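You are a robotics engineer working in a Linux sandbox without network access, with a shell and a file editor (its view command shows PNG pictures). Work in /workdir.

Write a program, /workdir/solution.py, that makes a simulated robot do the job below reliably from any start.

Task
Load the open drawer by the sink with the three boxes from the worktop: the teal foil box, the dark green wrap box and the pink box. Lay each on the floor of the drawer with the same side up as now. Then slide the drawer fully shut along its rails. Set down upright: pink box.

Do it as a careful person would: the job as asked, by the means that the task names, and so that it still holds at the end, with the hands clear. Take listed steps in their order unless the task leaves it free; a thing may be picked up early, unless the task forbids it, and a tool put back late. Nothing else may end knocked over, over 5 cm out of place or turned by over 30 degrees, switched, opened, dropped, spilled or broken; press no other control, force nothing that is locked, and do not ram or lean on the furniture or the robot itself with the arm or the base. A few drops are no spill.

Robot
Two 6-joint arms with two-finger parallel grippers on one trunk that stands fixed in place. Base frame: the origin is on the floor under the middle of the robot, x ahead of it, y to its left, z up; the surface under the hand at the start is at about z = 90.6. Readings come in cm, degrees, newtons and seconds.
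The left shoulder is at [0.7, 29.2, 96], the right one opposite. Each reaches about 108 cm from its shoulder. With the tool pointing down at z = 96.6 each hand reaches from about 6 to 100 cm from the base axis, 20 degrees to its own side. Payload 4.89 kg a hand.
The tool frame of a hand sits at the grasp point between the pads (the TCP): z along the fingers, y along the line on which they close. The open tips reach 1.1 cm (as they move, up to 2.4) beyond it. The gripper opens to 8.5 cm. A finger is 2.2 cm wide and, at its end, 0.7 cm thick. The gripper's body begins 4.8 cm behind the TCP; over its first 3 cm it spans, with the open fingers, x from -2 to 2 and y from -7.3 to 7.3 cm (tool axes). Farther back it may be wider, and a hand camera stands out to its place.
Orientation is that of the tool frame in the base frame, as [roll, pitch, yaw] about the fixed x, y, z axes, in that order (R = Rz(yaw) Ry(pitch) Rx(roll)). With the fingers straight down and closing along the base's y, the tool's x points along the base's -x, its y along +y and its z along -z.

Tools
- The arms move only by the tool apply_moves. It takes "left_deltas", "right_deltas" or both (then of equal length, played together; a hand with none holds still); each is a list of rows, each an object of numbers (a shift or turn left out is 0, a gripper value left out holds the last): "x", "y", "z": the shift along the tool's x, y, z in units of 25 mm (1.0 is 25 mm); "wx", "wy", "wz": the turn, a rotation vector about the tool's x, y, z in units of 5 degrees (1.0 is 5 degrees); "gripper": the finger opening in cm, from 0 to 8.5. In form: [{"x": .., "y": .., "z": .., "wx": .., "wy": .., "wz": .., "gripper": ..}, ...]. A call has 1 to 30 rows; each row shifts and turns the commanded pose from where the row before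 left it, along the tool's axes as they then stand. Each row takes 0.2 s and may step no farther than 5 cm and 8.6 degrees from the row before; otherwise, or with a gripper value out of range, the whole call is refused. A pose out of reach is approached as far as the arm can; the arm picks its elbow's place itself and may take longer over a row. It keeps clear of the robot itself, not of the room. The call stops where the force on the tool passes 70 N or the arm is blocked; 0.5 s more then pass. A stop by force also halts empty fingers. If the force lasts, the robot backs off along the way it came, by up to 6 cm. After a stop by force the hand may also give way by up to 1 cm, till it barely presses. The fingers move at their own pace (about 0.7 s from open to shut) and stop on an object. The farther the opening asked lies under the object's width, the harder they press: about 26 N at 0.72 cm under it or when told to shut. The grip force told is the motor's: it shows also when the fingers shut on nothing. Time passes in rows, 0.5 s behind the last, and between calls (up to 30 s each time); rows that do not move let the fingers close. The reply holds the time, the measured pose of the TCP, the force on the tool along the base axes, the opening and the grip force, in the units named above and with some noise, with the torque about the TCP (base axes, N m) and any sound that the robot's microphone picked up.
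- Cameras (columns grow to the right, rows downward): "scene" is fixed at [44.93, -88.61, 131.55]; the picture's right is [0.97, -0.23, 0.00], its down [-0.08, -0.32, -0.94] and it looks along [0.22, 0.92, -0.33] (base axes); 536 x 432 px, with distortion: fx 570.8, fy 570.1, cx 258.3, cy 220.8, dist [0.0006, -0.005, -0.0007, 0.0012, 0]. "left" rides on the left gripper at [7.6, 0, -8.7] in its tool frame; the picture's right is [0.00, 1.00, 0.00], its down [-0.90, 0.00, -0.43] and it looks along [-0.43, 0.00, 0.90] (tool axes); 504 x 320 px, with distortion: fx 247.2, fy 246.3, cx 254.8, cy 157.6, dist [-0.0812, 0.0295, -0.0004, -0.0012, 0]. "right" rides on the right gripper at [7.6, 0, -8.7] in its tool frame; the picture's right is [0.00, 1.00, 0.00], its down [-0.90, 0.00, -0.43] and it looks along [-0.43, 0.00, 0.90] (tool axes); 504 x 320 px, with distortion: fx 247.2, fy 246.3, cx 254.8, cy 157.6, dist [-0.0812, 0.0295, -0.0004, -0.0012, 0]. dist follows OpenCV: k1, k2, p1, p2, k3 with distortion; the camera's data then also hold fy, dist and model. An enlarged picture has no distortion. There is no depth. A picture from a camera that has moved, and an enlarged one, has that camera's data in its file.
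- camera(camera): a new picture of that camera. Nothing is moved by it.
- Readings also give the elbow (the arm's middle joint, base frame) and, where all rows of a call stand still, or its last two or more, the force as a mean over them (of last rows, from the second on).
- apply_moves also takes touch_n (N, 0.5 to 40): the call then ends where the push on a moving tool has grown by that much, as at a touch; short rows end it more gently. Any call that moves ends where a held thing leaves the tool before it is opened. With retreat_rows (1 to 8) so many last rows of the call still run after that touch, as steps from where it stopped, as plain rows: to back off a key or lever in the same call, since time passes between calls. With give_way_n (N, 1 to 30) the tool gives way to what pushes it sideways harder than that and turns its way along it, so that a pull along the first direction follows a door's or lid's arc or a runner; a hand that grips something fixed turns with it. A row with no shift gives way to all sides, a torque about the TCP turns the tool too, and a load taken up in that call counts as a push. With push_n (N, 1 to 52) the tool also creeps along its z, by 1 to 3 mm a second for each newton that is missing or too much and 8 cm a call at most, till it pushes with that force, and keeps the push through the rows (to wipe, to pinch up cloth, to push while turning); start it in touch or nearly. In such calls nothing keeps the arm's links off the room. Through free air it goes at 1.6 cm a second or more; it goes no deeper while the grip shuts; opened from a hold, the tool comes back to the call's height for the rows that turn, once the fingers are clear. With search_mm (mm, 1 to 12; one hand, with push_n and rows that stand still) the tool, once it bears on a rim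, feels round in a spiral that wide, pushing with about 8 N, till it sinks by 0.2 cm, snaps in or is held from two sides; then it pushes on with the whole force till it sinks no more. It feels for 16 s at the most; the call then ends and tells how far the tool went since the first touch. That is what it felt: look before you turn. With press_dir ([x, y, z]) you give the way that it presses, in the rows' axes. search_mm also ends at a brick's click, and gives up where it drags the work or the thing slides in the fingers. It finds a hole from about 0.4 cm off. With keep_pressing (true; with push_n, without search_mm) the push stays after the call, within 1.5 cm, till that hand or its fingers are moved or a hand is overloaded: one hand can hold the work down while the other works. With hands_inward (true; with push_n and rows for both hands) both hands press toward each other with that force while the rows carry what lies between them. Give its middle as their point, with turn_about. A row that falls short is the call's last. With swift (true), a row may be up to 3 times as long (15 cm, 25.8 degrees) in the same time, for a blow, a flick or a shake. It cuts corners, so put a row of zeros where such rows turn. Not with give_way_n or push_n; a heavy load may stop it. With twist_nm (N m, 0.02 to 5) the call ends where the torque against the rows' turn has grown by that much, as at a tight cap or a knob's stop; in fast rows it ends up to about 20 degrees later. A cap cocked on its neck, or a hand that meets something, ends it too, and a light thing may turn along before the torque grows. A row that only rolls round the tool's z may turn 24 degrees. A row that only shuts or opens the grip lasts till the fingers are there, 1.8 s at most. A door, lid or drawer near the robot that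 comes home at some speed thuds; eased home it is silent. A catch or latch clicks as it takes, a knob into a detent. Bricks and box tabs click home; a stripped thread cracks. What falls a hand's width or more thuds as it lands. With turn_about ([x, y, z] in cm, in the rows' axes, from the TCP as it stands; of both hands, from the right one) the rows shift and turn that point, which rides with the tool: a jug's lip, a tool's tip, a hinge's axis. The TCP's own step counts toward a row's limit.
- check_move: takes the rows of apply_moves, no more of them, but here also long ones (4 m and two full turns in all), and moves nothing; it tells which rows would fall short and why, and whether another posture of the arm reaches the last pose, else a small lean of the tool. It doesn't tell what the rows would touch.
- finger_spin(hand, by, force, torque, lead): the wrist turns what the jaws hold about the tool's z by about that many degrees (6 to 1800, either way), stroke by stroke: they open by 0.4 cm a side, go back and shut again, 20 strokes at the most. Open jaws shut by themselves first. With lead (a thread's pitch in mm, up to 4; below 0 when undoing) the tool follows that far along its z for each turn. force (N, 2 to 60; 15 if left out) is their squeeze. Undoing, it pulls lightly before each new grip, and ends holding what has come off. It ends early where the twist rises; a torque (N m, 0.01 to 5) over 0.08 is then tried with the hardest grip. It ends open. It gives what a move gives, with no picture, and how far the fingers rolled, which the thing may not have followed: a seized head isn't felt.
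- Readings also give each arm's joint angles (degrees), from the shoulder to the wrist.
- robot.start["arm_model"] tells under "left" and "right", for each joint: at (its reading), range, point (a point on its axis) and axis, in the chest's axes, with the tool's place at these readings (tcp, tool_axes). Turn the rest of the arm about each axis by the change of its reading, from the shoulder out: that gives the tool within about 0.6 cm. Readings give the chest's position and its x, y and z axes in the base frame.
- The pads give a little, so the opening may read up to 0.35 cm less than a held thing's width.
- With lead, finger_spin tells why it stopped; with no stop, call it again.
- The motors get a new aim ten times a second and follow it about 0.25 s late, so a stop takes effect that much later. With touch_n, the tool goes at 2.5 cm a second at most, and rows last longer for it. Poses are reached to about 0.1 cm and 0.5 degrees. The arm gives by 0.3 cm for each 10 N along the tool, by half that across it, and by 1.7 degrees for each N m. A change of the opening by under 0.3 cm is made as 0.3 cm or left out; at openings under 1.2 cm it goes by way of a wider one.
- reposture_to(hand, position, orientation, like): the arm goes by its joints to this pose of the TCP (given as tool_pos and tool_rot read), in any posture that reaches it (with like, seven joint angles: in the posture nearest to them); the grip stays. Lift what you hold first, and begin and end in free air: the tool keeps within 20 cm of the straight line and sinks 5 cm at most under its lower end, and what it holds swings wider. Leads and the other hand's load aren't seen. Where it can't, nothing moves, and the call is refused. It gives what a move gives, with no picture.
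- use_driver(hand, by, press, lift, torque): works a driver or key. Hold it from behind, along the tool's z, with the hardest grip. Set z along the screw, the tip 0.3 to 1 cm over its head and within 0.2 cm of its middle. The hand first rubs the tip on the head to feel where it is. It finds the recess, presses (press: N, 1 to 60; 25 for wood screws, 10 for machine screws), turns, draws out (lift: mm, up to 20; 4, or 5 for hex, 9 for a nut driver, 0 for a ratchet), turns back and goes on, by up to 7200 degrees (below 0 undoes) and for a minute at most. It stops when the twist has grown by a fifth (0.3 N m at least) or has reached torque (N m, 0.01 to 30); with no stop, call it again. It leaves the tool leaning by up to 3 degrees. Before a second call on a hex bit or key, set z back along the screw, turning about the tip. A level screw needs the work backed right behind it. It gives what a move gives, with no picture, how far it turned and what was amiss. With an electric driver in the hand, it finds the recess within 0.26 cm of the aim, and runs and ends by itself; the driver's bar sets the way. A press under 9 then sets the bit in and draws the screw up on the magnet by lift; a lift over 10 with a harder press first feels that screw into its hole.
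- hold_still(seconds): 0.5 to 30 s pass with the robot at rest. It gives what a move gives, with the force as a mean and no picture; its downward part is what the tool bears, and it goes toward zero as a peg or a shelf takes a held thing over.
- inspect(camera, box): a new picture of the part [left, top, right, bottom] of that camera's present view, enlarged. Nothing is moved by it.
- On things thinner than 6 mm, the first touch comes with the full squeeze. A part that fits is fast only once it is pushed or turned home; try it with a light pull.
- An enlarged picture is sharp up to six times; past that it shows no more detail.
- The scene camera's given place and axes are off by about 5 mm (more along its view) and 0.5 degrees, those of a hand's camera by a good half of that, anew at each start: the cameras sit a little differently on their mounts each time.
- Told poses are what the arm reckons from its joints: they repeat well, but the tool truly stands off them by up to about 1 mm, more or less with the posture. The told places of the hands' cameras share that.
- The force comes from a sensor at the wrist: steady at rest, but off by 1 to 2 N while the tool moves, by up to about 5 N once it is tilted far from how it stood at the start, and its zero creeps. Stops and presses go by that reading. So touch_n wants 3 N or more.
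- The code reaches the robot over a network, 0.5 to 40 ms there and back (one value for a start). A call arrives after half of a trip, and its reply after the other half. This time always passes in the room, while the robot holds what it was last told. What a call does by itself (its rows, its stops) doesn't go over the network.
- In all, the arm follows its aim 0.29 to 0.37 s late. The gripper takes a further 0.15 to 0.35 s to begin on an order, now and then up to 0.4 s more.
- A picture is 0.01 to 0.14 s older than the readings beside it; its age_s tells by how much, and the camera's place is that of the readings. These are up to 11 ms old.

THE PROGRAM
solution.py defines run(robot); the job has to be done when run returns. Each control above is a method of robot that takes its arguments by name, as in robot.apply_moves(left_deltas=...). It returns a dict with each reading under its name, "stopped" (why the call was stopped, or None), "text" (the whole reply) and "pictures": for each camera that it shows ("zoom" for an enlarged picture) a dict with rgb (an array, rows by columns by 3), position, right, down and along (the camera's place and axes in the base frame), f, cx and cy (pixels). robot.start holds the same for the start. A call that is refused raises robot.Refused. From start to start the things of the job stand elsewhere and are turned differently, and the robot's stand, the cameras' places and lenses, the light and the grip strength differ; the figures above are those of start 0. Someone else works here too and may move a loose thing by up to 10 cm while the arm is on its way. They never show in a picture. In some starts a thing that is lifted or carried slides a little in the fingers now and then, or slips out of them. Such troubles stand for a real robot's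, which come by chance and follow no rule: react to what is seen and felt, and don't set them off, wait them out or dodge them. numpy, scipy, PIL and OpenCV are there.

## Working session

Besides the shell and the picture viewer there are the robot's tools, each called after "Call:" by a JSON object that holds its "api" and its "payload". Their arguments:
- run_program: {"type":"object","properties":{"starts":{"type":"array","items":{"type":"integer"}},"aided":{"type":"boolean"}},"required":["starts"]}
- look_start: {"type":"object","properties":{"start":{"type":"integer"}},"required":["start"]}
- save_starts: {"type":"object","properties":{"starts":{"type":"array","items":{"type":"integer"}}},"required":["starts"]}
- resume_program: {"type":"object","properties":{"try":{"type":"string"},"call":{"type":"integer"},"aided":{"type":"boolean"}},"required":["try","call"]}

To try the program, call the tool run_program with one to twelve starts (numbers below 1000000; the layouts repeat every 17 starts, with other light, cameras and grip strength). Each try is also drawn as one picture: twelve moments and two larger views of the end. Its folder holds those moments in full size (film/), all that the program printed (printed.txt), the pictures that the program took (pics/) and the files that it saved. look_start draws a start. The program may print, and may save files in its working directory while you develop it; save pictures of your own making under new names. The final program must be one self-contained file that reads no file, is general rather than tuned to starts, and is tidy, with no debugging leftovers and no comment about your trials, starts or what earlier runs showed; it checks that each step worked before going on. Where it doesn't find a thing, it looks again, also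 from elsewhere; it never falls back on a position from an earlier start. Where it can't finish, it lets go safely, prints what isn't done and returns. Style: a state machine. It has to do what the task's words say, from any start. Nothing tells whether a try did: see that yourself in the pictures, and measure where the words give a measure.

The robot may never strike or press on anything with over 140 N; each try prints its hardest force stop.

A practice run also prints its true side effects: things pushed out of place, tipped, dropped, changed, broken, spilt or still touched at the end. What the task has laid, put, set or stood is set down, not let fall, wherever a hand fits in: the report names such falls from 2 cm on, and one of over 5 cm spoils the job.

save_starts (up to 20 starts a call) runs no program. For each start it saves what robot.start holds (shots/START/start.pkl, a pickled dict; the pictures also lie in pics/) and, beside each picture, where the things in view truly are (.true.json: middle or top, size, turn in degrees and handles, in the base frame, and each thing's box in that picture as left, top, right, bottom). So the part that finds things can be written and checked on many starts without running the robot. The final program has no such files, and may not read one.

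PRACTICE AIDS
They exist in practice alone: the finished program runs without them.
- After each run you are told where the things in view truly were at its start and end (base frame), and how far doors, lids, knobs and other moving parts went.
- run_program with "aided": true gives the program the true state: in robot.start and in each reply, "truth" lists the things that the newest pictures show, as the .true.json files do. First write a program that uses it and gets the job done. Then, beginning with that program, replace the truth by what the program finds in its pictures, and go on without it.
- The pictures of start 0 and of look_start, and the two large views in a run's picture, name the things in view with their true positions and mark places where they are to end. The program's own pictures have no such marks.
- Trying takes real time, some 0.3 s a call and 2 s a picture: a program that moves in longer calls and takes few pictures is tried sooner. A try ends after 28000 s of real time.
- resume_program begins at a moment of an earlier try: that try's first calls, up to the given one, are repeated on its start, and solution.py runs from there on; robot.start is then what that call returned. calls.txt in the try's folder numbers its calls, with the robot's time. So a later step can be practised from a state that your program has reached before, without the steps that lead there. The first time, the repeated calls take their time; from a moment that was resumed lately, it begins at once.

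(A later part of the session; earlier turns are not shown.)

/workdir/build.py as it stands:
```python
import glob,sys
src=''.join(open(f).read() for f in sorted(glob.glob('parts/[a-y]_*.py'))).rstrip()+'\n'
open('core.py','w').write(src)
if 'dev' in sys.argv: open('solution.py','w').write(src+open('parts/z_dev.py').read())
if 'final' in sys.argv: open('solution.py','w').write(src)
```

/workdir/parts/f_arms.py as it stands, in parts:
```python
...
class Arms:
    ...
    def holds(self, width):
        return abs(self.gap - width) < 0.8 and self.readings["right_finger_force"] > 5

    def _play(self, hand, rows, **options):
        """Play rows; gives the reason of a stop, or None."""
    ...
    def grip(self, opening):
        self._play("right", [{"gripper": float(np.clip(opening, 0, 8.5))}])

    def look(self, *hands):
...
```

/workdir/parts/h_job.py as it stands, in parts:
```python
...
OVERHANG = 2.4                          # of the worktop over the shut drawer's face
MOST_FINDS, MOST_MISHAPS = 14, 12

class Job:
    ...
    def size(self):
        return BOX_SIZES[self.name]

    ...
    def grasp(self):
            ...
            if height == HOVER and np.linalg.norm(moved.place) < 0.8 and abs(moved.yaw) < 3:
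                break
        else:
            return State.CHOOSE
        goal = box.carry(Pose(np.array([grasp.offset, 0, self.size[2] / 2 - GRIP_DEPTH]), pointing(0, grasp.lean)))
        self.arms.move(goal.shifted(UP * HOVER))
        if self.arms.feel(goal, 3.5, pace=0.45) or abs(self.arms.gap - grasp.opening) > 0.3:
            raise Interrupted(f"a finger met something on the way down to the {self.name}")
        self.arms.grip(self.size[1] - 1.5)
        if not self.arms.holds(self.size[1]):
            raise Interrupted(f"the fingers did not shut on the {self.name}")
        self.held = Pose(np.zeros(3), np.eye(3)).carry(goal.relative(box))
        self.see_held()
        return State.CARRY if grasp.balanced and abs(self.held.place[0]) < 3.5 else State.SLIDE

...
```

Call:
{"api": "run_program", "payload": {"starts": [0,1,2,3,4,6,7,8], "aided": true}}

```text
start 0: the program ran to its end; ended at 126 s after 68 calls; force stops 0; side effects: bags box broken; picture: runs/010_start0/film.png
truly, at the start (base frame, cm): foil box middle [82.8, -12.0, 93.9], turned 135.0 degrees; wrap cabinet drawer inside top [55.7, -2.2, 73.2], turned -135.0 degrees; wrap box middle [95.9, -6.6, 93.9], turned 135.0 degrees; zip bags box middle [62.9, -37.1, 95.4], turned -28.0 degrees; wrap cabinet drawer middle [52.9, 0.6, 77.0], slid to 39.0 (shut 0.0, open 40.0); lemon end middle [79.9, -27.4, 93.0], turned 135.0 degrees; scrap bowl middle [81.4, -28.9, 93.5], turned 135.0 degrees; carrot top middle [80.8, -30.9, 93.0], turned 135.0 degrees; cucumber end middle [83.4, -28.4, 93.0], turned 135.0 degrees
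truly, at the end (base frame, cm): foil box middle [82.8, -11.9, 93.9], turned 135.0 degrees; wrap cabinet drawer inside top [55.7, -2.2, 73.2], turned -135.0 degrees; wrap box middle [95.9, -6.6, 93.9], turned 135.0 degrees; zip bags box middle [69.3, -44.0, 95.4], turned -28.0 degrees; wrap cabinet drawer middle [52.9, 0.6, 77.0], slid to 39.0 (shut 0.0, open 40.0); carrot top middle [80.8, -30.9, 93.0], turned 135.0 degrees; scrap bowl middle [81.4, -28.9, 93.5], turned 135.0 degrees; lemon end middle [79.9, -27.4, 93.0], turned 135.0 degrees; cucumber end middle [83.4, -28.4, 93.0], turned 135.0 degrees; kitchen tap spout middle [61.0, -82.2, 113.9], turned to 0.0 degrees (shut 0.0, open 60.0)
truly, parts that move: wrap cabinet drawer slides from 0 (shut) to 400 (open) mm: 390 at the start, 390 to 390 on the way, 390 at the end; tray cabinet drawer slides from 0 (shut) to 400 (open) mm: 0 at the start, 0 to 0 on the way, 0 at the end; kitchen tap spout turns from 0 (shut) to 60 (open) degrees: 0 at the start, 0 to 0 on the way, 0 at the end
foil box 0.4:4.92/9.7 0.55:4.92/14.6 0.7:4.88/15.4 0.85:4.8/23.0 1.0:4.8/21.2 1.5:4.68/26.1
There is no room or reach to take the wrap box.
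There is no room or reach to take the wrap box.
pink box 0.4:5.92/9.5 0.55:5.88/14.5 0.7:5.88/15.1 0.85:5.76/15.6 1.0:5.6/22.7 1.5:5.48/24.4 crack
Not done: the wrap box is not laid in the drawer; the drawer is not shut.

start 1: the program ran to its end; ended at 183 s after 84 calls; force stops 0; side effects: foil box broken; wrap box broken; picture: runs/010_start1/film.png
truly, at the start (base frame, cm): foil box middle [82.2, -12.6, 93.9], turned 135.0 degrees; wrap cabinet drawer inside top [59.2, 1.4, 73.2], turned -135.0 degrees; wrap box middle [95.2, -7.3, 93.9], turned 135.0 degrees; zip bags box middle [62.9, -35.3, 95.4], turned -88.0 degrees; wrap cabinet drawer middle [56.5, 4.1, 77.0], slid to 39.0 (shut 0.0, open 40.0)
truly, at the end (base frame, cm): foil box middle [85.8, -4.8, 93.9], turned 134.0 degrees; wrap cabinet drawer inside top [59.2, 1.4, 73.2], turned -135.0 degrees; wrap box middle [95.3, -7.2, 93.9], turned 135.0 degrees; zip bags box middle [62.7, -35.3, 95.4], turned -89.0 degrees; wrap cabinet drawer middle [56.5, 4.1, 77.0], slid to 39.0 (shut 0.0, open 40.0); carrot top middle [80.2, -31.6, 93.0], turned 135.0 degrees; lemon end middle [79.3, -28.1, 93.0], turned 135.0 degrees; scrap bowl middle [80.8, -29.6, 93.5], turned 135.0 degrees; cucumber end middle [82.8, -29.0, 93.0], turned 135.0 degrees; kitchen tap spout middle [64.5, -78.6, 113.9], turned to 0.0 degrees (shut 0.0, open 60.0)
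truly, parts that move: wrap cabinet drawer slides from 0 (shut) to 400 (open) mm: 390 at the start, 390 to 390 on the way, 390 at the end; tray cabinet drawer slides from 0 (shut) to 400 (open) mm: 0 at the start, 0 to 0 on the way, 0 at the end; syrup pump slides from 0 (shut) to 13 (open) mm: -0 at the start, -0 to -0 on the way, -0 at the end; kitchen tap spout turns from 0 (shut) to 60 (open) degrees: 0 at the start, 0 to 0 on the way, 0 at the end
foil box 0.4:4.93/19.0 0.55:4.93/22.5 0.7:4.83/28.4 0.85:4.64/24.1 1.0:4.51/24.4 crack 1.5:4.45/35.4
wrap box 0.4:4.93/17.7 0.55:4.93/22.1 0.7:4.86/29.6 0.85:4.67/32.5 1.0:4.61/34.1 1.5:4.48/36.1 crack
pink box 0.4:5.92/14.6 0.55:5.89/22.4 0.7:5.82/29.6 0.85:5.76/35.3 1.0:5.73/36.9 1.5:5.6/39.8
Not done: the drawer is not shut.

start 2: the program ran to its end; ended at 178 s after 81 calls; force stops 0; side effects: bags box broken; foil box broken; wrap box broken; picture: runs/010_start2/film.png
truly, at the start (base frame, cm): foil box middle [75.4, -10.8, 93.9], turned -57.0 degrees; wrap cabinet drawer inside top [55.7, -2.2, 73.2], turned -135.0 degrees; wrap box middle [90.9, -11.6, 93.9], turned 135.0 degrees; zip bags box middle [61.6, -40.2, 95.4], turned 135.0 degrees; wrap cabinet drawer middle [52.9, 0.6, 77.0], slid to 39.0 (shut 0.0, open 40.0); lemon end middle [75.0, -32.4, 93.0], turned 135.0 degrees; carrot top middle [75.9, -35.9, 93.0], turned 135.0 degrees; scrap bowl middle [76.4, -33.9, 93.5], turned 135.0 degrees; cucumber end middle [78.5, -33.3, 93.0], turned 135.0 degrees
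truly, at the end (base frame, cm): foil box middle [75.3, -10.7, 93.9], turned -58.0 degrees; wrap cabinet drawer inside top [55.7, -2.2, 73.2], turned -135.0 degrees; wrap box middle [90.8, -11.4, 93.9], turned 135.0 degrees; zip bags box middle [61.6, -40.2, 95.4], turned 135.0 degrees; wrap cabinet drawer middle [52.9, 0.6, 77.0], slid to 39.0 (shut 0.0, open 40.0); carrot top middle [75.9, -35.9, 93.0], turned 135.0 degrees; lemon end middle [75.0, -32.4, 93.0], turned 135.0 degrees; scrap bowl middle [76.4, -33.9, 93.5], turned 135.0 degrees; cucumber end middle [78.5, -33.3, 93.0], turned 135.0 degrees; kitchen tap spout middle [61.0, -82.2, 113.9], turned to 0.0 degrees (shut 0.0, open 60.0)
truly, parts that move: wrap cabinet drawer slides from 0 (shut) to 400 (open) mm: 390 at the start, 390 to 390 on the way, 390 at the end; kitchen tap spout turns from 0 (shut) to 60 (open) degrees: 0 at the start, 0 to 0 on the way, 0 at the end; tray cabinet drawer slides from 0 (shut) to 400 (open) mm: 0 at the start, 0 to 0 on the way, 0 at the end; syrup pump slides from 0 (shut) to 13 (open) mm: -0 at the start, -0 to -0 on the way, -0 at the end
foil box 0.4:4.93/10.1 0.55:4.87/17.6 0.7:4.79/16.7 0.85:4.68/16.8 1.0:4.56/24.5 1.5:4.51/25.4 crack
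wrap box 0.4:4.93/12.9 0.55:4.87/15.7 0.7:4.84/20.6 0.85:4.68/22.6 1.0:4.59/24.1 1.5:4.51/25.7 crack
pink box 0.4:5.91/10.6 0.55:5.88/15.5 0.7:5.85/20.9 0.85:5.71/23.0 1.0:5.6/23.7 1.5:5.49/26.5 crack
Not done: the drawer is not shut.

start 3: the program ran to its end; ended at 125 s after 62 calls; force stops 0; side effects: foil box broken; picture: runs/010_start3/film.png
truly, at the start (base frame, cm): foil box middle [78.4, -16.3, 93.9], turned 135.0 degrees; wrap cabinet drawer inside top [55.7, -2.2, 73.2], turned -135.0 degrees; wrap box middle [91.5, -11.0, 93.9], turned 135.0 degrees; zip bags box middle [62.2, -39.7, 95.4], turned 135.0 degrees; wrap cabinet drawer middle [52.9, 0.6, 77.0], slid to 39.0 (shut 0.0, open 40.0); lemon end middle [75.5, -31.8, 93.0], turned 135.0 degrees; carrot top middle [76.5, -35.3, 93.0], turned 135.0 degrees; scrap bowl middle [77.0, -33.3, 93.5], turned 135.0 degrees; cucumber end middle [79.0, -32.8, 93.0], turned 135.0 degrees
truly, at the end (base frame, cm): foil box middle [78.3, -16.2, 93.9], turned 135.0 degrees; wrap cabinet drawer inside top [55.7, -2.2, 73.2], turned -135.0 degrees; wrap box middle [91.5, -11.0, 93.9], turned 135.0 degrees; zip bags box middle [62.1, -39.7, 95.4], turned 135.0 degrees; wrap cabinet drawer middle [52.9, 0.6, 77.0], slid to 39.0 (shut 0.0, open 40.0); carrot top middle [76.5, -35.3, 93.0], turned 135.0 degrees; lemon end middle [75.5, -31.8, 93.0], turned 135.0 degrees; scrap bowl middle [77.0, -33.3, 93.5], turned 135.0 degrees; cucumber end middle [79.0, -32.8, 93.0], turned 135.0 degrees; kitchen tap spout middle [61.0, -82.2, 113.9], turned to 0.0 degrees (shut 0.0, open 60.0)
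truly, parts that move: wrap cabinet drawer slides from 0 (shut) to 400 (open) mm: 390 at the start, 390 to 390 on the way, 390 at the end; tray cabinet drawer slides from 0 (shut) to 400 (open) mm: 0 at the start, 0 to 0 on the way, 0 at the end; kitchen tap spout turns from 0 (shut) to 60 (open) degrees: 0 at the start, 0 to 0 on the way, 0 at the end
foil box 0.4:4.92/13.6 0.55:4.88/16.7 0.7:4.81/17.4 0.85:4.55/17.3 crack 1.0:4.53/18.1 1.5:4.39/25.0
There is no room or reach to take the wrap box.
There is no room or reach to take the wrap box.
pink box 0.4:5.91/12.5 0.55:5.89/16.2 0.7:5.84/22.5 0.85:5.68/24.3 1.0:5.59/25.3 1.5:5.52/27.5
Not done: the wrap box is not laid in the drawer; the drawer is not shut.

start 4: the program ran to its end; ended at 182 s after 84 calls; force stops 0; side effects: bags box broken; foil box broken; wrap box broken; picture: runs/010_start4/film.png
truly, at the start (base frame, cm): foil box middle [79.8, -11.7, 93.9], turned 142.0 degrees; wrap cabinet drawer inside top [59.2, -5.7, 73.2], turned -135.0 degrees; wrap box middle [96.2, -13.4, 93.9], turned 135.0 degrees; zip bags box middle [66.2, -46.0, 95.4], turned -11.0 degrees; wrap cabinet drawer middle [56.5, -3.0, 77.0], slid to 39.0 (shut 0.0, open 40.0)
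truly, at the end (base frame, cm): foil box middle [85.8, -8.2, 93.9], turned 142.0 degrees; wrap cabinet drawer inside top [59.2, -5.7, 73.2], turned -135.0 degrees; wrap box middle [96.0, -13.2, 93.9], turned 135.0 degrees; zip bags box middle [66.1, -45.9, 95.4], turned -11.0 degrees; wrap cabinet drawer middle [56.5, -3.0, 77.0], slid to 39.0 (shut 0.0, open 40.0); carrot top middle [81.1, -37.7, 93.0], turned 135.0 degrees; lemon end middle [80.2, -34.2, 93.0], turned 135.0 degrees; scrap bowl middle [81.7, -35.7, 93.5], turned 135.0 degrees; kitchen tap spout middle [64.5, -85.7, 113.9], turned to 0.0 degrees (shut 0.0, open 60.0)
truly, parts that move: wrap cabinet drawer slides from 0 (shut) to 400 (open) mm: 390 at the start, 390 to 390 on the way, 390 at the end; tray cabinet drawer slides from 0 (shut) to 400 (open) mm: 0 at the start, 0 to 0 on the way, 0 at the end; syrup pump slides from 0 (shut) to 13 (open) mm: -0 at the start, -0 to -0 on the way, -0 at the end; kitchen tap spout turns from 0 (shut) to 60 (open) degrees: 0 at the start, 0 to 0 on the way, 0 at the end
foil box 0.4:4.92/15.0 0.55:4.88/23.1 0.7:4.81/25.0 0.85:4.64/23.0 1.0:4.56/24.3 crack 1.5:4.41/32.5
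wrap box 0.4:4.92/15.3 0.55:4.88/22.6 0.7:4.81/22.5 0.85:4.67/23.6 1.0:4.48/26.3 crack 1.5:4.24/35.1
pink box 0.4:5.93/11.7 0.55:5.87/19.1 0.7:5.76/23.5 0.85:5.64/24.2 1.0:5.57/24.5 1.5:5.17/33.7 crack
Not done: the drawer is not shut.

start 6: the program ran to its end; ended at 183 s after 84 calls; force stops 0; side effects: foil box broken; wrap box broken; picture: runs/010_start6/film.png
truly, at the start (base frame, cm): foil box middle [75.6, -11.0, 93.9], turned 131.0 degrees; wrap cabinet drawer inside top [55.7, -2.2, 73.2], turned -135.0 degrees; wrap box middle [92.6, -10.0, 93.9], turned 135.0 degrees; zip bags box middle [62.9, -40.8, 95.4], turned -157.0 degrees; wrap cabinet drawer middle [52.9, 0.6, 77.0], slid to 39.0 (shut 0.0, open 40.0); carrot top middle [77.5, -34.3, 93.0], turned 135.0 degrees; lemon end middle [76.6, -30.8, 93.0], turned 135.0 degrees; scrap bowl middle [78.1, -32.2, 93.5], turned 135.0 degrees; cucumber end middle [80.1, -31.7, 93.0], turned 135.0 degrees; kitchen tap spout middle [61.0, -82.2, 113.9], turned to 0.0 degrees (shut 0.0, open 60.0)
truly, at the end (base frame, cm): foil box middle [80.4, -3.1, 93.9], turned 131.0 degrees; wrap cabinet drawer inside top [55.7, -2.2, 73.2], turned -135.0 degrees; wrap box middle [92.5, -9.9, 93.9], turned 135.0 degrees; zip bags box middle [62.8, -40.8, 95.4], turned -156.0 degrees; wrap cabinet drawer middle [52.9, 0.6, 77.0], slid to 39.0 (shut 0.0, open 40.0); carrot top middle [77.5, -34.3, 93.0], turned 135.0 degrees; lemon end middle [76.6, -30.8, 93.0], turned 135.0 degrees; scrap bowl middle [78.1, -32.2, 93.5], turned 135.0 degrees; cucumber end middle [80.1, -31.7, 93.0], turned 135.0 degrees; kitchen tap spout middle [61.0, -82.2, 113.9], turned to 0.0 degrees (shut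 0.0, open 60.0)
truly, parts that move: wrap cabinet drawer slides from 0 (shut) to 400 (open) mm: 390 at the start, 390 to 390 on the way, 390 at the end; kitchen tap spout turns from 0 (shut) to 60 (open) degrees: 0 at the start, 0 to 0 on the way, 0 at the end; tray cabinet drawer slides from 0 (shut) to 400 (open) mm: 0 at the start, 0 to 0 on the way, 0 at the end; syrup pump slides from 0 (shut) to 13 (open) mm: -0 at the start, -0 to -0 on the way, -0 at the end
foil box 0.4:4.96/10.9 0.55:4.91/18.2 0.7:4.89/21.9 0.85:4.89/29.2 1.0:4.72/32.3 1.5:4.56/37.7 crack
wrap box 0.4:4.91/12.1 0.55:4.91/17.9 0.7:4.89/21.8 0.85:4.89/29.1 1.0:4.72/23.4 1.5:4.48/36.4 crack
pink box 0.4:5.92/10.5 0.55:5.88/17.8 0.7:5.88/21.5 0.85:5.84/29.2 1.0:5.75/33.8 1.5:5.6/37.9
Not done: the drawer is not shut.

start 7: the program ran to its end; ended at 176 s after 81 calls; force stops 0; side effects: none; picture: runs/010_start7/film.png
truly, at the start (base frame, cm): foil box middle [81.4, -13.8, 93.9], turned 129.0 degrees; wrap cabinet drawer inside top [62.8, -2.2, 73.2], turned -135.0 degrees; wrap box middle [99.5, -10.1, 93.9], turned 135.0 degrees; zip bags box middle [68.0, -37.7, 95.4], turned -37.0 degrees; wrap cabinet drawer middle [60.0, 0.6, 77.0], slid to 39.0 (shut 0.0, open 40.0); lemon end middle [83.5, -30.9, 93.0], turned 135.0 degrees; carrot top middle [84.4, -34.4, 93.0], turned 135.0 degrees; scrap bowl middle [85.0, -32.4, 93.5], turned 135.0 degrees; cucumber end middle [87.0, -31.9, 93.0], turned 135.0 degrees
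truly, at the end (base frame, cm): foil box middle [81.3, -13.7, 93.9], turned 129.0 degrees; wrap cabinet drawer inside top [62.8, -2.2, 73.2], turned -135.0 degrees; wrap box middle [99.5, -10.0, 93.9], turned 135.0 degrees; zip bags box middle [68.0, -37.6, 95.4], turned -36.0 degrees; wrap cabinet drawer middle [60.0, 0.6, 77.0], slid to 39.0 (shut 0.0, open 40.0); carrot top middle [84.4, -34.4, 93.0], turned 135.0 degrees; lemon end middle [83.5, -30.9, 93.0], turned 135.0 degrees; scrap bowl middle [85.0, -32.4, 93.5], turned 135.0 degrees; cucumber end middle [87.0, -31.9, 93.0], turned 135.0 degrees
truly, parts that move: wrap cabinet drawer slides from 0 (shut) to 400 (open) mm: 390 at the start, 390 to 390 on the way, 390 at the end; tray cabinet drawer slides from 0 (shut) to 400 (open) mm: 0 at the start, 0 to 0 on the way, 0 at the end; syrup pump slides from 0 (shut) to 13 (open) mm: -0 at the start, -0 to -0 on the way, -0 at the end; kitchen tap spout turns from 0 (shut) to 60 (open) degrees: 0 at the start, 0 to 0 on the way, 0 at the end
foil box 0.4:4.91/11.4 0.55:4.91/19.2 0.7:4.89/23.8 0.85:4.89/28.3 1.0:4.89/24.7 1.5:4.81/30.0
wrap box 0.4:4.91/13.8 0.55:4.91/16.2 0.7:4.89/23.2 0.85:4.89/28.3 1.0:4.89/24.6 1.5:4.89/29.8
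pink box 0.4:5.91/11.2 0.55:5.89/16.8 0.7:5.89/22.3 0.85:5.81/27.5 1.0:5.75/27.4 1.5:5.64/29.8
Not done: the drawer is not shut.

start 8: the program ran to its end; ended at 124 s after 62 calls; force stops 0; side effects: bags box broken; foil box broken; picture: runs/010_start8/film.png
truly, at the start (base frame, cm): foil box middle [79.8, -15.0, 93.9], turned 135.0 degrees; wrap cabinet drawer inside top [55.7, -2.2, 73.2], turned -135.0 degrees; wrap box middle [92.8, -9.7, 93.9], turned 135.0 degrees; zip bags box middle [63.5, -38.3, 95.4], turned 135.0 degrees; wrap cabinet drawer middle [52.9, 0.6, 77.0], slid to 39.0 (shut 0.0, open 40.0); lemon end middle [76.9, -30.5, 93.0], turned 135.0 degrees; carrot top middle [77.8, -34.0, 93.0], turned 135.0 degrees; scrap bowl middle [78.3, -32.0, 93.5], turned 135.0 degrees; cucumber end middle [80.4, -31.4, 93.0], turned 135.0 degrees
truly, at the end (base frame, cm): foil box middle [79.8, -15.0, 93.9], turned 135.0 degrees; wrap cabinet drawer inside top [55.7, -2.2, 73.2], turned -135.0 degrees; wrap box middle [92.8, -9.7, 93.9], turned 135.0 degrees; zip bags box middle [63.5, -38.3, 95.4], turned 135.0 degrees; wrap cabinet drawer middle [52.9, 0.6, 77.0], slid to 39.0 (shut 0.0, open 40.0); carrot top middle [77.8, -34.0, 93.0], turned 135.0 degrees; lemon end middle [76.9, -30.5, 93.0], turned 135.0 degrees; scrap bowl middle [78.3, -32.0, 93.5], turned 135.0 degrees; cucumber end middle [80.4, -31.4, 93.0], turned 135.0 degrees
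truly, parts that move: wrap cabinet drawer slides from 0 (shut) to 400 (open) mm: 390 at the start, 390 to 390 on the way, 390 at the end; tray cabinet drawer slides from 0 (shut) to 400 (open) mm: 0 at the start, 0 to 0 on the way, 0 at the end; kitchen tap spout turns from 0 (shut) to 60 (open) degrees: 0 at the start, 0 to 0 on the way, 0 at the end
foil box 0.4:4.91/16.7 0.55:4.83/18.6 0.7:4.67/22.2 0.85:4.59/22.3 1.0:4.43/22.8 crack 1.5:4.35/31.7
There is no room or reach to take the wrap box.
There is no room or reach to take the wrap box.
pink box 0.4:5.89/14.3 0.55:5.83/22.8 0.7:5.67/20.2 0.85:5.59/21.7 1.0:5.4/21.9 crack 1.5:5.21/31.9
Not done: the wrap box is not laid in the drawer; the drawer is not shut.
```

```bash
cd /workdir && python3 - <<'EOF'
p='parts/f_arms.py'; s=open(p).read()
s=s.replace('''        return abs(self.gap - width) < 0.8 and self.readings["right_finger_force"] > 5
''','''        return abs(self.gap - width) < 0.5 and self.readings["right_finger_force"] > 3
''')
s=s.replace('''        self._play("right", [{"gripper": float(np.clip(opening, 0, 8.5))}])
''','''        self._play("right", [{"gripper": float(np.clip(opening, 0, 8.5))}, {"x": 0.0}, {"x": 0.0}])
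        if abs(self.gap - opening) > 0.5:
            self.readings.update(self.robot.hold_still(seconds=0.6))
''')
open(p,'w').write(s)
p='parts/h_job.py'; s=open(p).read()
s=s.replace("self.arms.grip(self.size[1] - 1.5)","self.arms.grip(self.size[1] - SQUEEZE)")
s=s.replace("MOST_FINDS, MOST_MISHAPS","SQUEEZE = 0.4                           # under a box's width: firm, but too little to dent it\nMOST_FINDS, MOST_MISHAPS",1)
open(p,'w').write(s)
EOF
python3 build.py dev
```

```text
(no output)
```

Call:
{"api": "run_program", "payload": {"starts": [0,1,2,3,4,6,7,8,9,10,11,12], "aided": true}}

```text
start 0: the program ran to its end; ended at 182 s after 120 calls; force stops 0; side effects: none; picture: runs/011_start0/film.png
truly, at the start (base frame, cm): foil box middle [82.8, -12.0, 93.9], turned 135.0 degrees; wrap cabinet drawer inside top [55.7, -2.2, 73.2], turned -135.0 degrees; wrap box middle [95.9, -6.6, 93.9], turned 135.0 degrees; zip bags box middle [62.9, -37.1, 95.4], turned -28.0 degrees; wrap cabinet drawer middle [52.9, 0.6, 77.0], slid to 39.0 (shut 0.0, open 40.0); lemon end middle [79.9, -27.4, 93.0], turned 135.0 degrees; scrap bowl middle [81.4, -28.9, 93.5], turned 135.0 degrees; carrot top middle [80.8, -30.9, 93.0], turned 135.0 degrees; cucumber end middle [83.4, -28.4, 93.0], turned 135.0 degrees
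truly, at the end (base frame, cm): foil box middle [76.2, -33.0, 75.7], turned 45.0 degrees; wrap box middle [86.4, -22.7, 75.7], turned 45.0 degrees; zip bags box middle [81.4, -28.0, 77.2], turned -45.0 degrees; wrap cabinet drawer middle [80.5, -27.0, 77.0], slid to 0.0 (shut 0.0, open 40.0); lemon end middle [79.9, -27.4, 93.0], turned 135.0 degrees; scrap bowl middle [81.4, -28.9, 93.5], turned 135.0 degrees; cucumber end middle [83.4, -28.4, 93.0], turned 135.0 degrees; carrot top middle [80.8, -30.9, 93.0], turned 135.0 degrees
truly, parts that move: wrap cabinet drawer slides from 0 (shut) to 400 (open) mm: 390 at the start, -0 to 390 on the way, 0 at the end; tray cabinet drawer slides from 0 (shut) to 400 (open) mm: 0 at the start, 0 to 0 on the way, 0 at the end; wrap cabinet door turns from 0 (shut) to 100 (open) degrees: 0 at the start, 0 to 0 on the way, 0 at the end; syrup pump slides from 0 (shut) to 13 (open) mm: -0 at the start, -0 to -0 on the way, -0 at the end
[182.4] All three boxes are in the drawer and it is shut.

start 1: the program ran to its end; ended at 205 s after 133 calls; force stops 0; side effects: none; picture: runs/011_start1/film.png
truly, at the start (base frame, cm): foil box middle [82.2, -12.6, 93.9], turned 135.0 degrees; wrap cabinet drawer inside top [59.2, 1.4, 73.2], turned -135.0 degrees; wrap box middle [95.2, -7.3, 93.9], turned 135.0 degrees; zip bags box middle [62.9, -35.3, 95.4], turned -88.0 degrees; wrap cabinet drawer middle [56.5, 4.1, 77.0], slid to 39.0 (shut 0.0, open 40.0)
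truly, at the end (base frame, cm): foil box middle [80.0, -29.8, 75.7], turned 45.0 degrees; wrap box middle [90.5, -19.6, 75.7], turned 45.0 degrees; zip bags box middle [85.3, -24.8, 77.2], turned 135.0 degrees; wrap cabinet drawer middle [84.1, -23.5, 77.0], slid to 0.0 (shut 0.0, open 40.0); scrap bowl middle [80.8, -29.6, 93.5], turned 135.0 degrees
truly, parts that move: wrap cabinet drawer slides from 0 (shut) to 400 (open) mm: 390 at the start, -0 to 390 on the way, 0 at the end; tray cabinet drawer slides from 0 (shut) to 400 (open) mm: 0 at the start, 0 to 0 on the way, 0 at the end; wrap cabinet door turns from 0 (shut) to 100 (open) degrees: 0 at the start, 0 to 0 on the way, 0 at the end; syrup pump slides from 0 (shut) to 13 (open) mm: -0 at the start, -0 to -0 on the way, -0 at the end; kitchen tap spout turns from 0 (shut) to 60 (open) degrees: 0 at the start, 0 to 0 on the way, 0 at the end
[205.1] All three boxes are in the drawer and it is shut.

start 2: the program ran to its end; ended at 219 s after 147 calls; force stops 0; side effects: none; picture: runs/011_start2/film.png
truly, at the start (base frame, cm): foil box middle [75.4, -10.8, 93.9], turned -57.0 degrees; wrap cabinet drawer inside top [55.7, -2.2, 73.2], turned -135.0 degrees; wrap box middle [90.9, -11.6, 93.9], turned 135.0 degrees; zip bags box middle [61.6, -40.2, 95.4], turned 135.0 degrees; wrap cabinet drawer middle [52.9, 0.6, 77.0], slid to 39.0 (shut 0.0, open 40.0); lemon end middle [75.0, -32.4, 93.0], turned 135.0 degrees; carrot top middle [75.9, -35.9, 93.0], turned 135.0 degrees; scrap bowl middle [76.4, -33.9, 93.5], turned 135.0 degrees; cucumber end middle [78.5, -33.3, 93.0], turned 135.0 degrees
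truly, at the end (base frame, cm): foil box middle [76.0, -33.2, 75.7], turned -135.0 degrees; wrap box middle [86.3, -22.8, 75.7], turned 45.0 degrees; zip bags box middle [81.3, -28.1, 77.2], turned 135.0 degrees; wrap cabinet drawer middle [80.5, -27.0, 77.0], slid to 0.0 (shut 0.0, open 40.0); lemon end middle [75.0, -32.4, 93.0], turned 135.0 degrees; scrap bowl middle [76.4, -33.9, 93.5], turned 135.0 degrees; cucumber end middle [78.5, -33.3, 93.0], turned 135.0 degrees
truly, parts that move: wrap cabinet drawer slides from 0 (shut) to 400 (open) mm: 390 at the start, -0 to 390 on the way, 0 at the end; kitchen tap spout turns from 0 (shut) to 60 (open) degrees: 0 at the start, 0 to 0 on the way, 0 at the end; tray cabinet drawer slides from 0 (shut) to 400 (open) mm: 0 at the start, 0 to 0 on the way, 0 at the end; wrap cabinet door turns from 0 (shut) to 100 (open) degrees: 0 at the start, 0 to 0 on the way, 0 at the end; syrup pump slides from 0 (shut) to 13 (open) mm: -0 at the start, -0 to -0 on the way, -0 at the end
[151.4] The pink box does not lie flat on the drawer's floor.
[219.3] All three boxes are in the drawer and it is shut.

start 3: the program ran to its end; ended at 199 s after 132 calls; force stops 0; side effects: none; picture: runs/011_start3/film.png
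truly, at the start (base frame, cm): foil box middle [78.4, -16.3, 93.9], turned 135.0 degrees; wrap cabinet drawer inside top [55.7, -2.2, 73.2], turned -135.0 degrees; wrap box middle [91.5, -11.0, 93.9], turned 135.0 degrees; zip bags box middle [62.2, -39.7, 95.4], turned 135.0 degrees; wrap cabinet drawer middle [52.9, 0.6, 77.0], slid to 39.0 (shut 0.0, open 40.0); lemon end middle [75.5, -31.8, 93.0], turned 135.0 degrees; carrot top middle [76.5, -35.3, 93.0], turned 135.0 degrees; scrap bowl middle [77.0, -33.3, 93.5], turned 135.0 degrees; cucumber end middle [79.0, -32.8, 93.0], turned 135.0 degrees
truly, at the end (base frame, cm): foil box middle [76.5, -33.3, 75.7], turned 45.0 degrees; wrap box middle [86.8, -23.0, 75.7], turned 45.0 degrees; zip bags box middle [81.2, -28.1, 77.2], turned 135.0 degrees; wrap cabinet drawer middle [80.5, -27.0, 77.0], slid to 0.0 (shut 0.0, open 40.0); scrap bowl middle [77.0, -33.3, 93.5], turned 135.0 degrees
truly, parts that move: wrap cabinet drawer slides from 0 (shut) to 400 (open) mm: 390 at the start, -0 to 390 on the way, 0 at the end; tray cabinet drawer slides from 0 (shut) to 400 (open) mm: 0 at the start, 0 to 0 on the way, 0 at the end; wrap cabinet door turns from 0 (shut) to 100 (open) degrees: 0 at the start, 0 to 0 on the way, 0 at the end; syrup pump slides from 0 (shut) to 13 (open) mm: -0 at the start, -0 to -0 on the way, -0 at the end; kitchen tap spout turns from 0 (shut) to 60 (open) degrees: 0 at the start, 0 to 0 on the way, 0 at the end
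[199.2] All three boxes are in the drawer and it is shut.

start 4: the program ran to its end; ended at 185 s after 117 calls; force stops 0; side effects: none; picture: runs/011_start4/film.png
truly, at the start (base frame, cm): foil box middle [79.8, -11.7, 93.9], turned 142.0 degrees; wrap cabinet drawer inside top [59.2, -5.7, 73.2], turned -135.0 degrees; wrap box middle [96.2, -13.4, 93.9], turned 135.0 degrees; zip bags box middle [66.2, -46.0, 95.4], turned -11.0 degrees; wrap cabinet drawer middle [56.5, -3.0, 77.0], slid to 39.0 (shut 0.0, open 40.0)
truly, at the end (base frame, cm): foil box middle [80.0, -36.9, 75.7], turned 45.0 degrees; wrap box middle [90.4, -26.7, 75.7], turned 45.0 degrees; zip bags box middle [85.2, -31.9, 77.2], turned -45.0 degrees; wrap cabinet drawer middle [84.1, -30.5, 77.0], slid to 0.0 (shut 0.0, open 40.0); scrap bowl middle [81.7, -35.7, 93.5], turned 135.0 degrees; cucumber end middle [83.7, -35.2, 93.0], turned 135.0 degrees
truly, parts that move: wrap cabinet drawer slides from 0 (shut) to 400 (open) mm: 390 at the start, -0 to 390 on the way, 0 at the end; tray cabinet drawer slides from 0 (shut) to 400 (open) mm: 0 at the start, 0 to 0 on the way, 0 at the end; wrap cabinet door turns from 0 (shut) to 100 (open) degrees: 0 at the start, 0 to 0 on the way, 0 at the end; syrup pump slides from 0 (shut) to 13 (open) mm: -0 at the start, -0 to -0 on the way, -0 at the end; kitchen tap spout turns from 0 (shut) to 60 (open) degrees: 0 at the start, 0 to 0 on the way, 0 at the end
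[185.3] All three boxes are in the drawer and it is shut.

start 6: the program ran to its end; ended at 185 s after 117 calls; force stops 0; side effects: none; picture: runs/011_start6/film.png
truly, at the start (base frame, cm): foil box middle [75.6, -11.0, 93.9], turned 131.0 degrees; wrap cabinet drawer inside top [55.7, -2.2, 73.2], turned -135.0 degrees; wrap box middle [92.6, -10.0, 93.9], turned 135.0 degrees; zip bags box middle [62.9, -40.8, 95.4], turned -157.0 degrees; wrap cabinet drawer middle [52.9, 0.6, 77.0], slid to 39.0 (shut 0.0, open 40.0); carrot top middle [77.5, -34.3, 93.0], turned 135.0 degrees; lemon end middle [76.6, -30.8, 93.0], turned 135.0 degrees; scrap bowl middle [78.1, -32.2, 93.5], turned 135.0 degrees; cucumber end middle [80.1, -31.7, 93.0], turned 135.0 degrees; kitchen tap spout middle [61.0, -82.2, 113.9], turned to 0.0 degrees (shut 0.0, open 60.0)
truly, at the end (base frame, cm): foil box middle [76.2, -33.1, 75.7], turned 45.0 degrees; wrap box middle [86.6, -22.8, 75.7], turned 45.0 degrees; zip bags box middle [81.3, -27.8, 77.2], turned 135.0 degrees; wrap cabinet drawer middle [80.5, -27.0, 77.0], slid to 0.0 (shut 0.0, open 40.0); scrap bowl middle [78.1, -32.2, 93.5], turned 135.0 degrees
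truly, parts that move: wrap cabinet drawer slides from 0 (shut) to 400 (open) mm: 390 at the start, -0 to 390 on the way, 0 at the end; kitchen tap spout turns from 0 (shut) to 60 (open) degrees: 0 at the start, 0 to 0 on the way, 0 at the end; tray cabinet drawer slides from 0 (shut) to 400 (open) mm: 0 at the start, 0 to 0 on the way, 0 at the end; wrap cabinet door turns from 0 (shut) to 100 (open) degrees: 0 at the start, 0 to 0 on the way, 0 at the end; syrup pump slides from 0 (shut) to 13 (open) mm: -0 at the start, -0 to -0 on the way, -0 at the end
[185.4] All three boxes are in the drawer and it is shut.

start 7: the program ran to its end; ended at 182 s after 117 calls; force stops 0; side effects: none; picture: runs/011_start7/film.png
truly, at the start (base frame, cm): foil box middle [81.4, -13.8, 93.9], turned 129.0 degrees; wrap cabinet drawer inside top [62.8, -2.2, 73.2], turned -135.0 degrees; wrap box middle [99.5, -10.1, 93.9], turned 135.0 degrees; zip bags box middle [68.0, -37.7, 95.4], turned -37.0 degrees; wrap cabinet drawer middle [60.0, 0.6, 77.0], slid to 39.0 (shut 0.0, open 40.0); lemon end middle [83.5, -30.9, 93.0], turned 135.0 degrees; carrot top middle [84.4, -34.4, 93.0], turned 135.0 degrees; scrap bowl middle [85.0, -32.4, 93.5], turned 135.0 degrees; cucumber end middle [87.0, -31.9, 93.0], turned 135.0 degrees
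truly, at the end (base frame, cm): foil box middle [83.9, -33.7, 75.7], turned 45.0 degrees; wrap box middle [94.3, -23.4, 75.7], turned 46.0 degrees; zip bags box middle [88.9, -28.3, 77.2], turned -45.0 degrees; wrap cabinet drawer middle [87.6, -27.0, 77.0], slid to -0.0 (shut 0.0, open 40.0); lemon end middle [83.5, -30.9, 93.0], turned 135.0 degrees; scrap bowl middle [85.0, -32.4, 93.5], turned 135.0 degrees; cucumber end middle [87.0, -31.9, 93.0], turned 135.0 degrees; carrot top middle [84.4, -34.4, 93.0], turned 135.0 degrees
truly, parts that move: wrap cabinet drawer slides from 0 (shut) to 400 (open) mm: 390 at the start, -0 to 390 on the way, -0 at the end; tray cabinet drawer slides from 0 (shut) to 400 (open) mm: 0 at the start, 0 to 0 on the way, 0 at the end; wrap cabinet door turns from 0 (shut) to 100 (open) degrees: 0 at the start, 0 to 0 on the way, 0 at the end; syrup pump slides from 0 (shut) to 13 (open) mm: -0 at the start, -0 to -0 on the way, -0 at the end; kitchen tap spout turns from 0 (shut) to 60 (open) degrees: 0 at the start, 0 to 0 on the way, 0 at the end
[182.2] All three boxes are in the drawer and it is shut.

start 8: the program ran to its end; ended at 197 s after 132 calls; force stops 0; side effects: none; picture: runs/011_start8/film.png
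truly, at the start (base frame, cm): foil box middle [79.8, -15.0, 93.9], turned 135.0 degrees; wrap cabinet drawer inside top [55.7, -2.2, 73.2], turned -135.0 degrees; wrap box middle [92.8, -9.7, 93.9], turned 135.0 degrees; zip bags box middle [63.5, -38.3, 95.4], turned 135.0 degrees; wrap cabinet drawer middle [52.9, 0.6, 77.0], slid to 39.0 (shut 0.0, open 40.0); lemon end middle [76.9, -30.5, 93.0], turned 135.0 degrees; carrot top middle [77.8, -34.0, 93.0], turned 135.0 degrees; scrap bowl middle [78.3, -32.0, 93.5], turned 135.0 degrees; cucumber end middle [80.4, -31.4, 93.0], turned 135.0 degrees
truly, at the end (base frame, cm): foil box middle [76.0, -32.8, 75.7], turned 45.0 degrees; wrap box middle [86.3, -22.5, 75.7], turned 45.0 degrees; zip bags box middle [81.3, -28.0, 77.2], turned 135.0 degrees; wrap cabinet drawer middle [80.5, -27.0, 77.0], slid to 0.0 (shut 0.0, open 40.0); lemon end middle [76.9, -30.5, 93.0], turned 135.0 degrees; scrap bowl middle [78.3, -32.0, 93.5], turned 135.0 degrees; cucumber end middle [80.4, -31.4, 93.0], turned 135.0 degrees; carrot top middle [77.8, -34.0, 93.0], turned 135.0 degrees
truly, parts that move: wrap cabinet drawer slides from 0 (shut) to 400 (open) mm: 390 at the start, -0 to 390 on the way, 0 at the end; tray cabinet drawer slides from 0 (shut) to 400 (open) mm: 0 at the start, 0 to 0 on the way, 0 at the end; wrap cabinet door turns from 0 (shut) to 100 (open) degrees: 0 at the start, 0 to 0 on the way, 0 at the end; syrup pump slides from 0 (shut) to 13 (open) mm: -0 at the start, -0 to -0 on the way, -0 at the end; kitchen tap spout turns from 0 (shut) to 60 (open) degrees: 0 at the start, 0 to 0 on the way, 0 at the end
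[197.3] All three boxes are in the drawer and it is shut.

start 9: the program ran to its end; ended at 215 s after 147 calls; force stops 0; side effects: none; picture: runs/011_start9/film.png
truly, at the start (base frame, cm): foil box middle [82.9, -4.5, 93.9], turned -36.0 degrees; wrap cabinet drawer inside top [59.2, 1.4, 73.2], turned -135.0 degrees; wrap box middle [96.0, -6.5, 93.9], turned 135.0 degrees; zip bags box middle [64.4, -37.7, 95.4], turned -123.0 degrees; wrap cabinet drawer middle [56.5, 4.1, 77.0], slid to 39.0 (shut 0.0, open 40.0); lemon end middle [80.0, -27.3, 93.0], turned 135.0 degrees; carrot top middle [81.0, -30.8, 93.0], turned 135.0 degrees; scrap bowl middle [81.5, -28.8, 93.5], turned 135.0 degrees; cucumber end middle [83.6, -28.3, 93.0], turned 135.0 degrees
truly, at the end (base frame, cm): foil box middle [79.5, -29.4, 75.7], turned -135.0 degrees; wrap box middle [89.9, -19.1, 75.7], turned 45.0 degrees; zip bags box middle [84.8, -24.3, 77.2], turned 135.0 degrees; wrap cabinet drawer middle [84.1, -23.5, 77.0], slid to 0.0 (shut 0.0, open 40.0); scrap bowl middle [81.5, -28.8, 93.5], turned 135.0 degrees; carrot top middle [81.0, -30.8, 93.0], turned 135.0 degrees
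truly, parts that move: wrap cabinet drawer slides from 0 (shut) to 400 (open) mm: 390 at the start, -0 to 390 on the way, 0 at the end; tray cabinet drawer slides from 0 (shut) to 400 (open) mm: 0 at the start, 0 to 0 on the way, 0 at the end; wrap cabinet door turns from 0 (shut) to 100 (open) degrees: 0 at the start, 0 to 0 on the way, 0 at the end; syrup pump slides from 0 (shut) to 13 (open) mm: -0 at the start, -0 to -0 on the way, -0 at the end; kitchen tap spout turns from 0 (shut) to 60 (open) degrees: 0 at the start, 0 to 0 on the way, 0 at the end
[148.7] The pink box does not lie flat on the drawer's floor.
[214.7] All three boxes are in the drawer and it is shut.

start 10: the program ran to its end; ended at 334 s after 253 calls; force stops 0; side effects: wrap box was let fall 5 cm into its place; picture: runs/011_start10/film.png
truly, at the start (base frame, cm): foil box middle [77.6, -17.1, 93.9], turned 135.0 degrees; wrap cabinet drawer inside top [55.7, -2.2, 73.2], turned -135.0 degrees; wrap box middle [90.7, -11.8, 93.9], turned 135.0 degrees; zip bags box middle [61.5, -41.6, 95.4], turned -16.0 degrees; wrap cabinet drawer middle [52.9, 0.6, 77.0], slid to 39.0 (shut 0.0, open 40.0); lemon end middle [74.7, -32.6, 93.0], turned 135.0 degrees; carrot top middle [75.7, -36.1, 93.0], turned 135.0 degrees; scrap bowl middle [76.2, -34.1, 93.5], turned 135.0 degrees; cucumber end middle [78.3, -33.6, 93.0], turned 135.0 degrees
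truly, at the end (base frame, cm): foil box middle [48.1, -5.4, 75.7], turned 45.0 degrees; wrap cabinet drawer inside top [55.7, -2.2, 73.2], turned -135.0 degrees; wrap box middle [58.0, 4.6, 75.7], turned 45.0 degrees; zip bags box middle [52.7, -0.6, 77.2], turned -45.0 degrees; wrap cabinet drawer middle [53.0, 0.6, 77.0], slid to 38.99 (shut 0.0, open 40.0); lemon end middle [74.7, -32.6, 93.0], turned 135.0 degrees; scrap bowl middle [76.2, -34.1, 93.5], turned 135.0 degrees; cucumber end middle [78.3, -33.6, 93.0], turned 135.0 degrees; carrot top middle [75.7, -36.1, 93.0], turned 135.0 degrees; empty peach tea can middle [104.5, -8.6, 97.5], turned -170.0 degrees
truly, parts that move: wrap cabinet drawer slides from 0 (shut) to 400 (open) mm: 390 at the start, 389.9 to 390 on the way, 389.9 at the end; tray cabinet drawer slides from 0 (shut) to 400 (open) mm: 0 at the start, 0 to 0 on the way, 0 at the end; wrap cabinet door turns from 0 (shut) to 100 (open) degrees: 0 at the start, 0 to 0 on the way, 0 at the end; syrup pump slides from 0 (shut) to 13 (open) mm: -0 at the start, -0 to -0 on the way, -0 at the end; kitchen tap spout turns from 0 (shut) to 60 (open) degrees: 0 at the start, 0 to 0 on the way, 0 at the end
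[128.6] The wrap box does not lie flat on the drawer's floor.
[140.2] GRASP: the right hand fell short of its goal
[143.1] RECOVER: the right hand fell short of its goal
[153.1] There is no room or reach to take the wrap box.
[167.4] GRASP: the right hand fell short of its goal
[170.4] RECOVER: the right hand fell short of its goal
[199.4] LOWER: the right hand fell short of its goal
[250.8] The wrap box does not lie flat on the drawer's floor.
[290.2] The wrap box does not lie flat on the drawer's floor.
[328.9] The pink box does not lie flat on the drawer's floor.
[331.8] There is no room or reach to take the pink box.
[333.8] There is no room or reach to take the pink box.
[333.8] Not done: the wrap box is not laid in the drawer; the pink box is not laid in the drawer; the drawer is not shut.

start 11: the program ran to its end; ended at 200 s after 132 calls; force stops 0; side effects: none; picture: runs/011_start11/film.png
truly, at the start (base frame, cm): foil box middle [77.5, -17.3, 93.9], turned 135.0 degrees; wrap cabinet drawer inside top [55.7, -2.2, 73.2], turned -135.0 degrees; wrap box middle [90.6, -12.0, 93.9], turned 135.0 degrees; zip bags box middle [60.4, -40.3, 95.4], turned -15.0 degrees; wrap cabinet drawer middle [52.9, 0.6, 77.0], slid to 39.0 (shut 0.0, open 40.0); lemon end middle [74.6, -32.7, 93.0], turned 135.0 degrees; scrap bowl middle [76.1, -34.2, 93.5], turned 135.0 degrees; carrot top middle [75.5, -36.3, 93.0], turned 135.0 degrees; cucumber end middle [78.1, -33.7, 93.0], turned 135.0 degrees
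truly, at the end (base frame, cm): foil box middle [76.7, -33.5, 75.7], turned 45.0 degrees; wrap box middle [87.2, -23.3, 75.7], turned 45.0 degrees; zip bags box middle [82.1, -28.6, 77.2], turned -45.0 degrees; wrap cabinet drawer middle [80.5, -27.0, 77.0], slid to 0.0 (shut 0.0, open 40.0); scrap bowl middle [76.1, -34.2, 93.5], turned 135.0 degrees
truly, parts that move: wrap cabinet drawer slides from 0 (shut) to 400 (open) mm: 390 at the start, -0 to 390 on the way, 0 at the end; tray cabinet drawer slides from 0 (shut) to 400 (open) mm: 0 at the start, 0 to 0 on the way, 0 at the end; wrap cabinet door turns from 0 (shut) to 100 (open) degrees: 0 at the start, 0 to 0 on the way, 0 at the end; syrup pump slides from 0 (shut) to 13 (open) mm: -0 at the start, -0 to -0 on the way, -0 at the end; kitchen tap spout turns from 0 (shut) to 60 (open) degrees: 0 at the start, 0 to 0 on the way, 0 at the end
[200.2] All three boxes are in the drawer and it is shut.

start 12: the program ran to its end; ended at 205 s after 135 calls; force stops 0; side effects: none; picture: runs/011_start12/film.png
truly, at the start (base frame, cm): foil box middle [86.1, -15.8, 93.9], turned 135.0 degrees; wrap cabinet drawer inside top [62.8, -2.2, 73.2], turned -135.0 degrees; wrap box middle [99.1, -10.5, 93.9], turned 135.0 degrees; zip bags box middle [66.8, -41.1, 95.4], turned 132.0 degrees; wrap cabinet drawer middle [60.0, 0.6, 77.0], slid to 39.0 (shut 0.0, open 40.0); lemon end middle [83.2, -31.3, 93.0], turned 135.0 degrees; scrap bowl middle [84.6, -32.7, 93.5], turned 135.0 degrees; carrot top middle [84.1, -34.8, 93.0], turned 135.0 degrees; cucumber end middle [86.7, -32.2, 93.0], turned 135.0 degrees
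truly, at the end (base frame, cm): foil box middle [83.2, -32.9, 75.7], turned 45.0 degrees; wrap box middle [93.5, -22.7, 75.7], turned 45.0 degrees; zip bags box middle [88.2, -27.6, 77.2], turned 135.0 degrees; wrap cabinet drawer middle [87.6, -27.0, 77.0], slid to 0.0 (shut 0.0, open 40.0); lemon end middle [83.2, -31.3, 93.0], turned 135.0 degrees; scrap bowl middle [84.6, -32.7, 93.5], turned 135.0 degrees; cucumber end middle [86.7, -32.2, 93.0], turned 135.0 degrees; carrot top middle [84.1, -34.8, 93.0], turned 135.0 degrees
truly, parts that move: wrap cabinet drawer slides from 0 (shut) to 400 (open) mm: 390 at the start, -0 to 390 on the way, 0 at the end; tray cabinet drawer slides from 0 (shut) to 400 (open) mm: 0 at the start, 0 to 0 on the way, 0 at the end; wrap cabinet door turns from 0 (shut) to 100 (open) degrees: 0 at the start, 0 to 0 on the way, 0 at the end; syrup pump slides from 0 (shut) to 13 (open) mm: -0 at the start, -0 to -0 on the way, -0 at the end; kitchen tap spout turns from 0 (shut) to 60 (open) degrees: 0 at the start, 0 to 0 on the way, 0 at the end
[205.3] All three boxes are in the drawer and it is shut.
```

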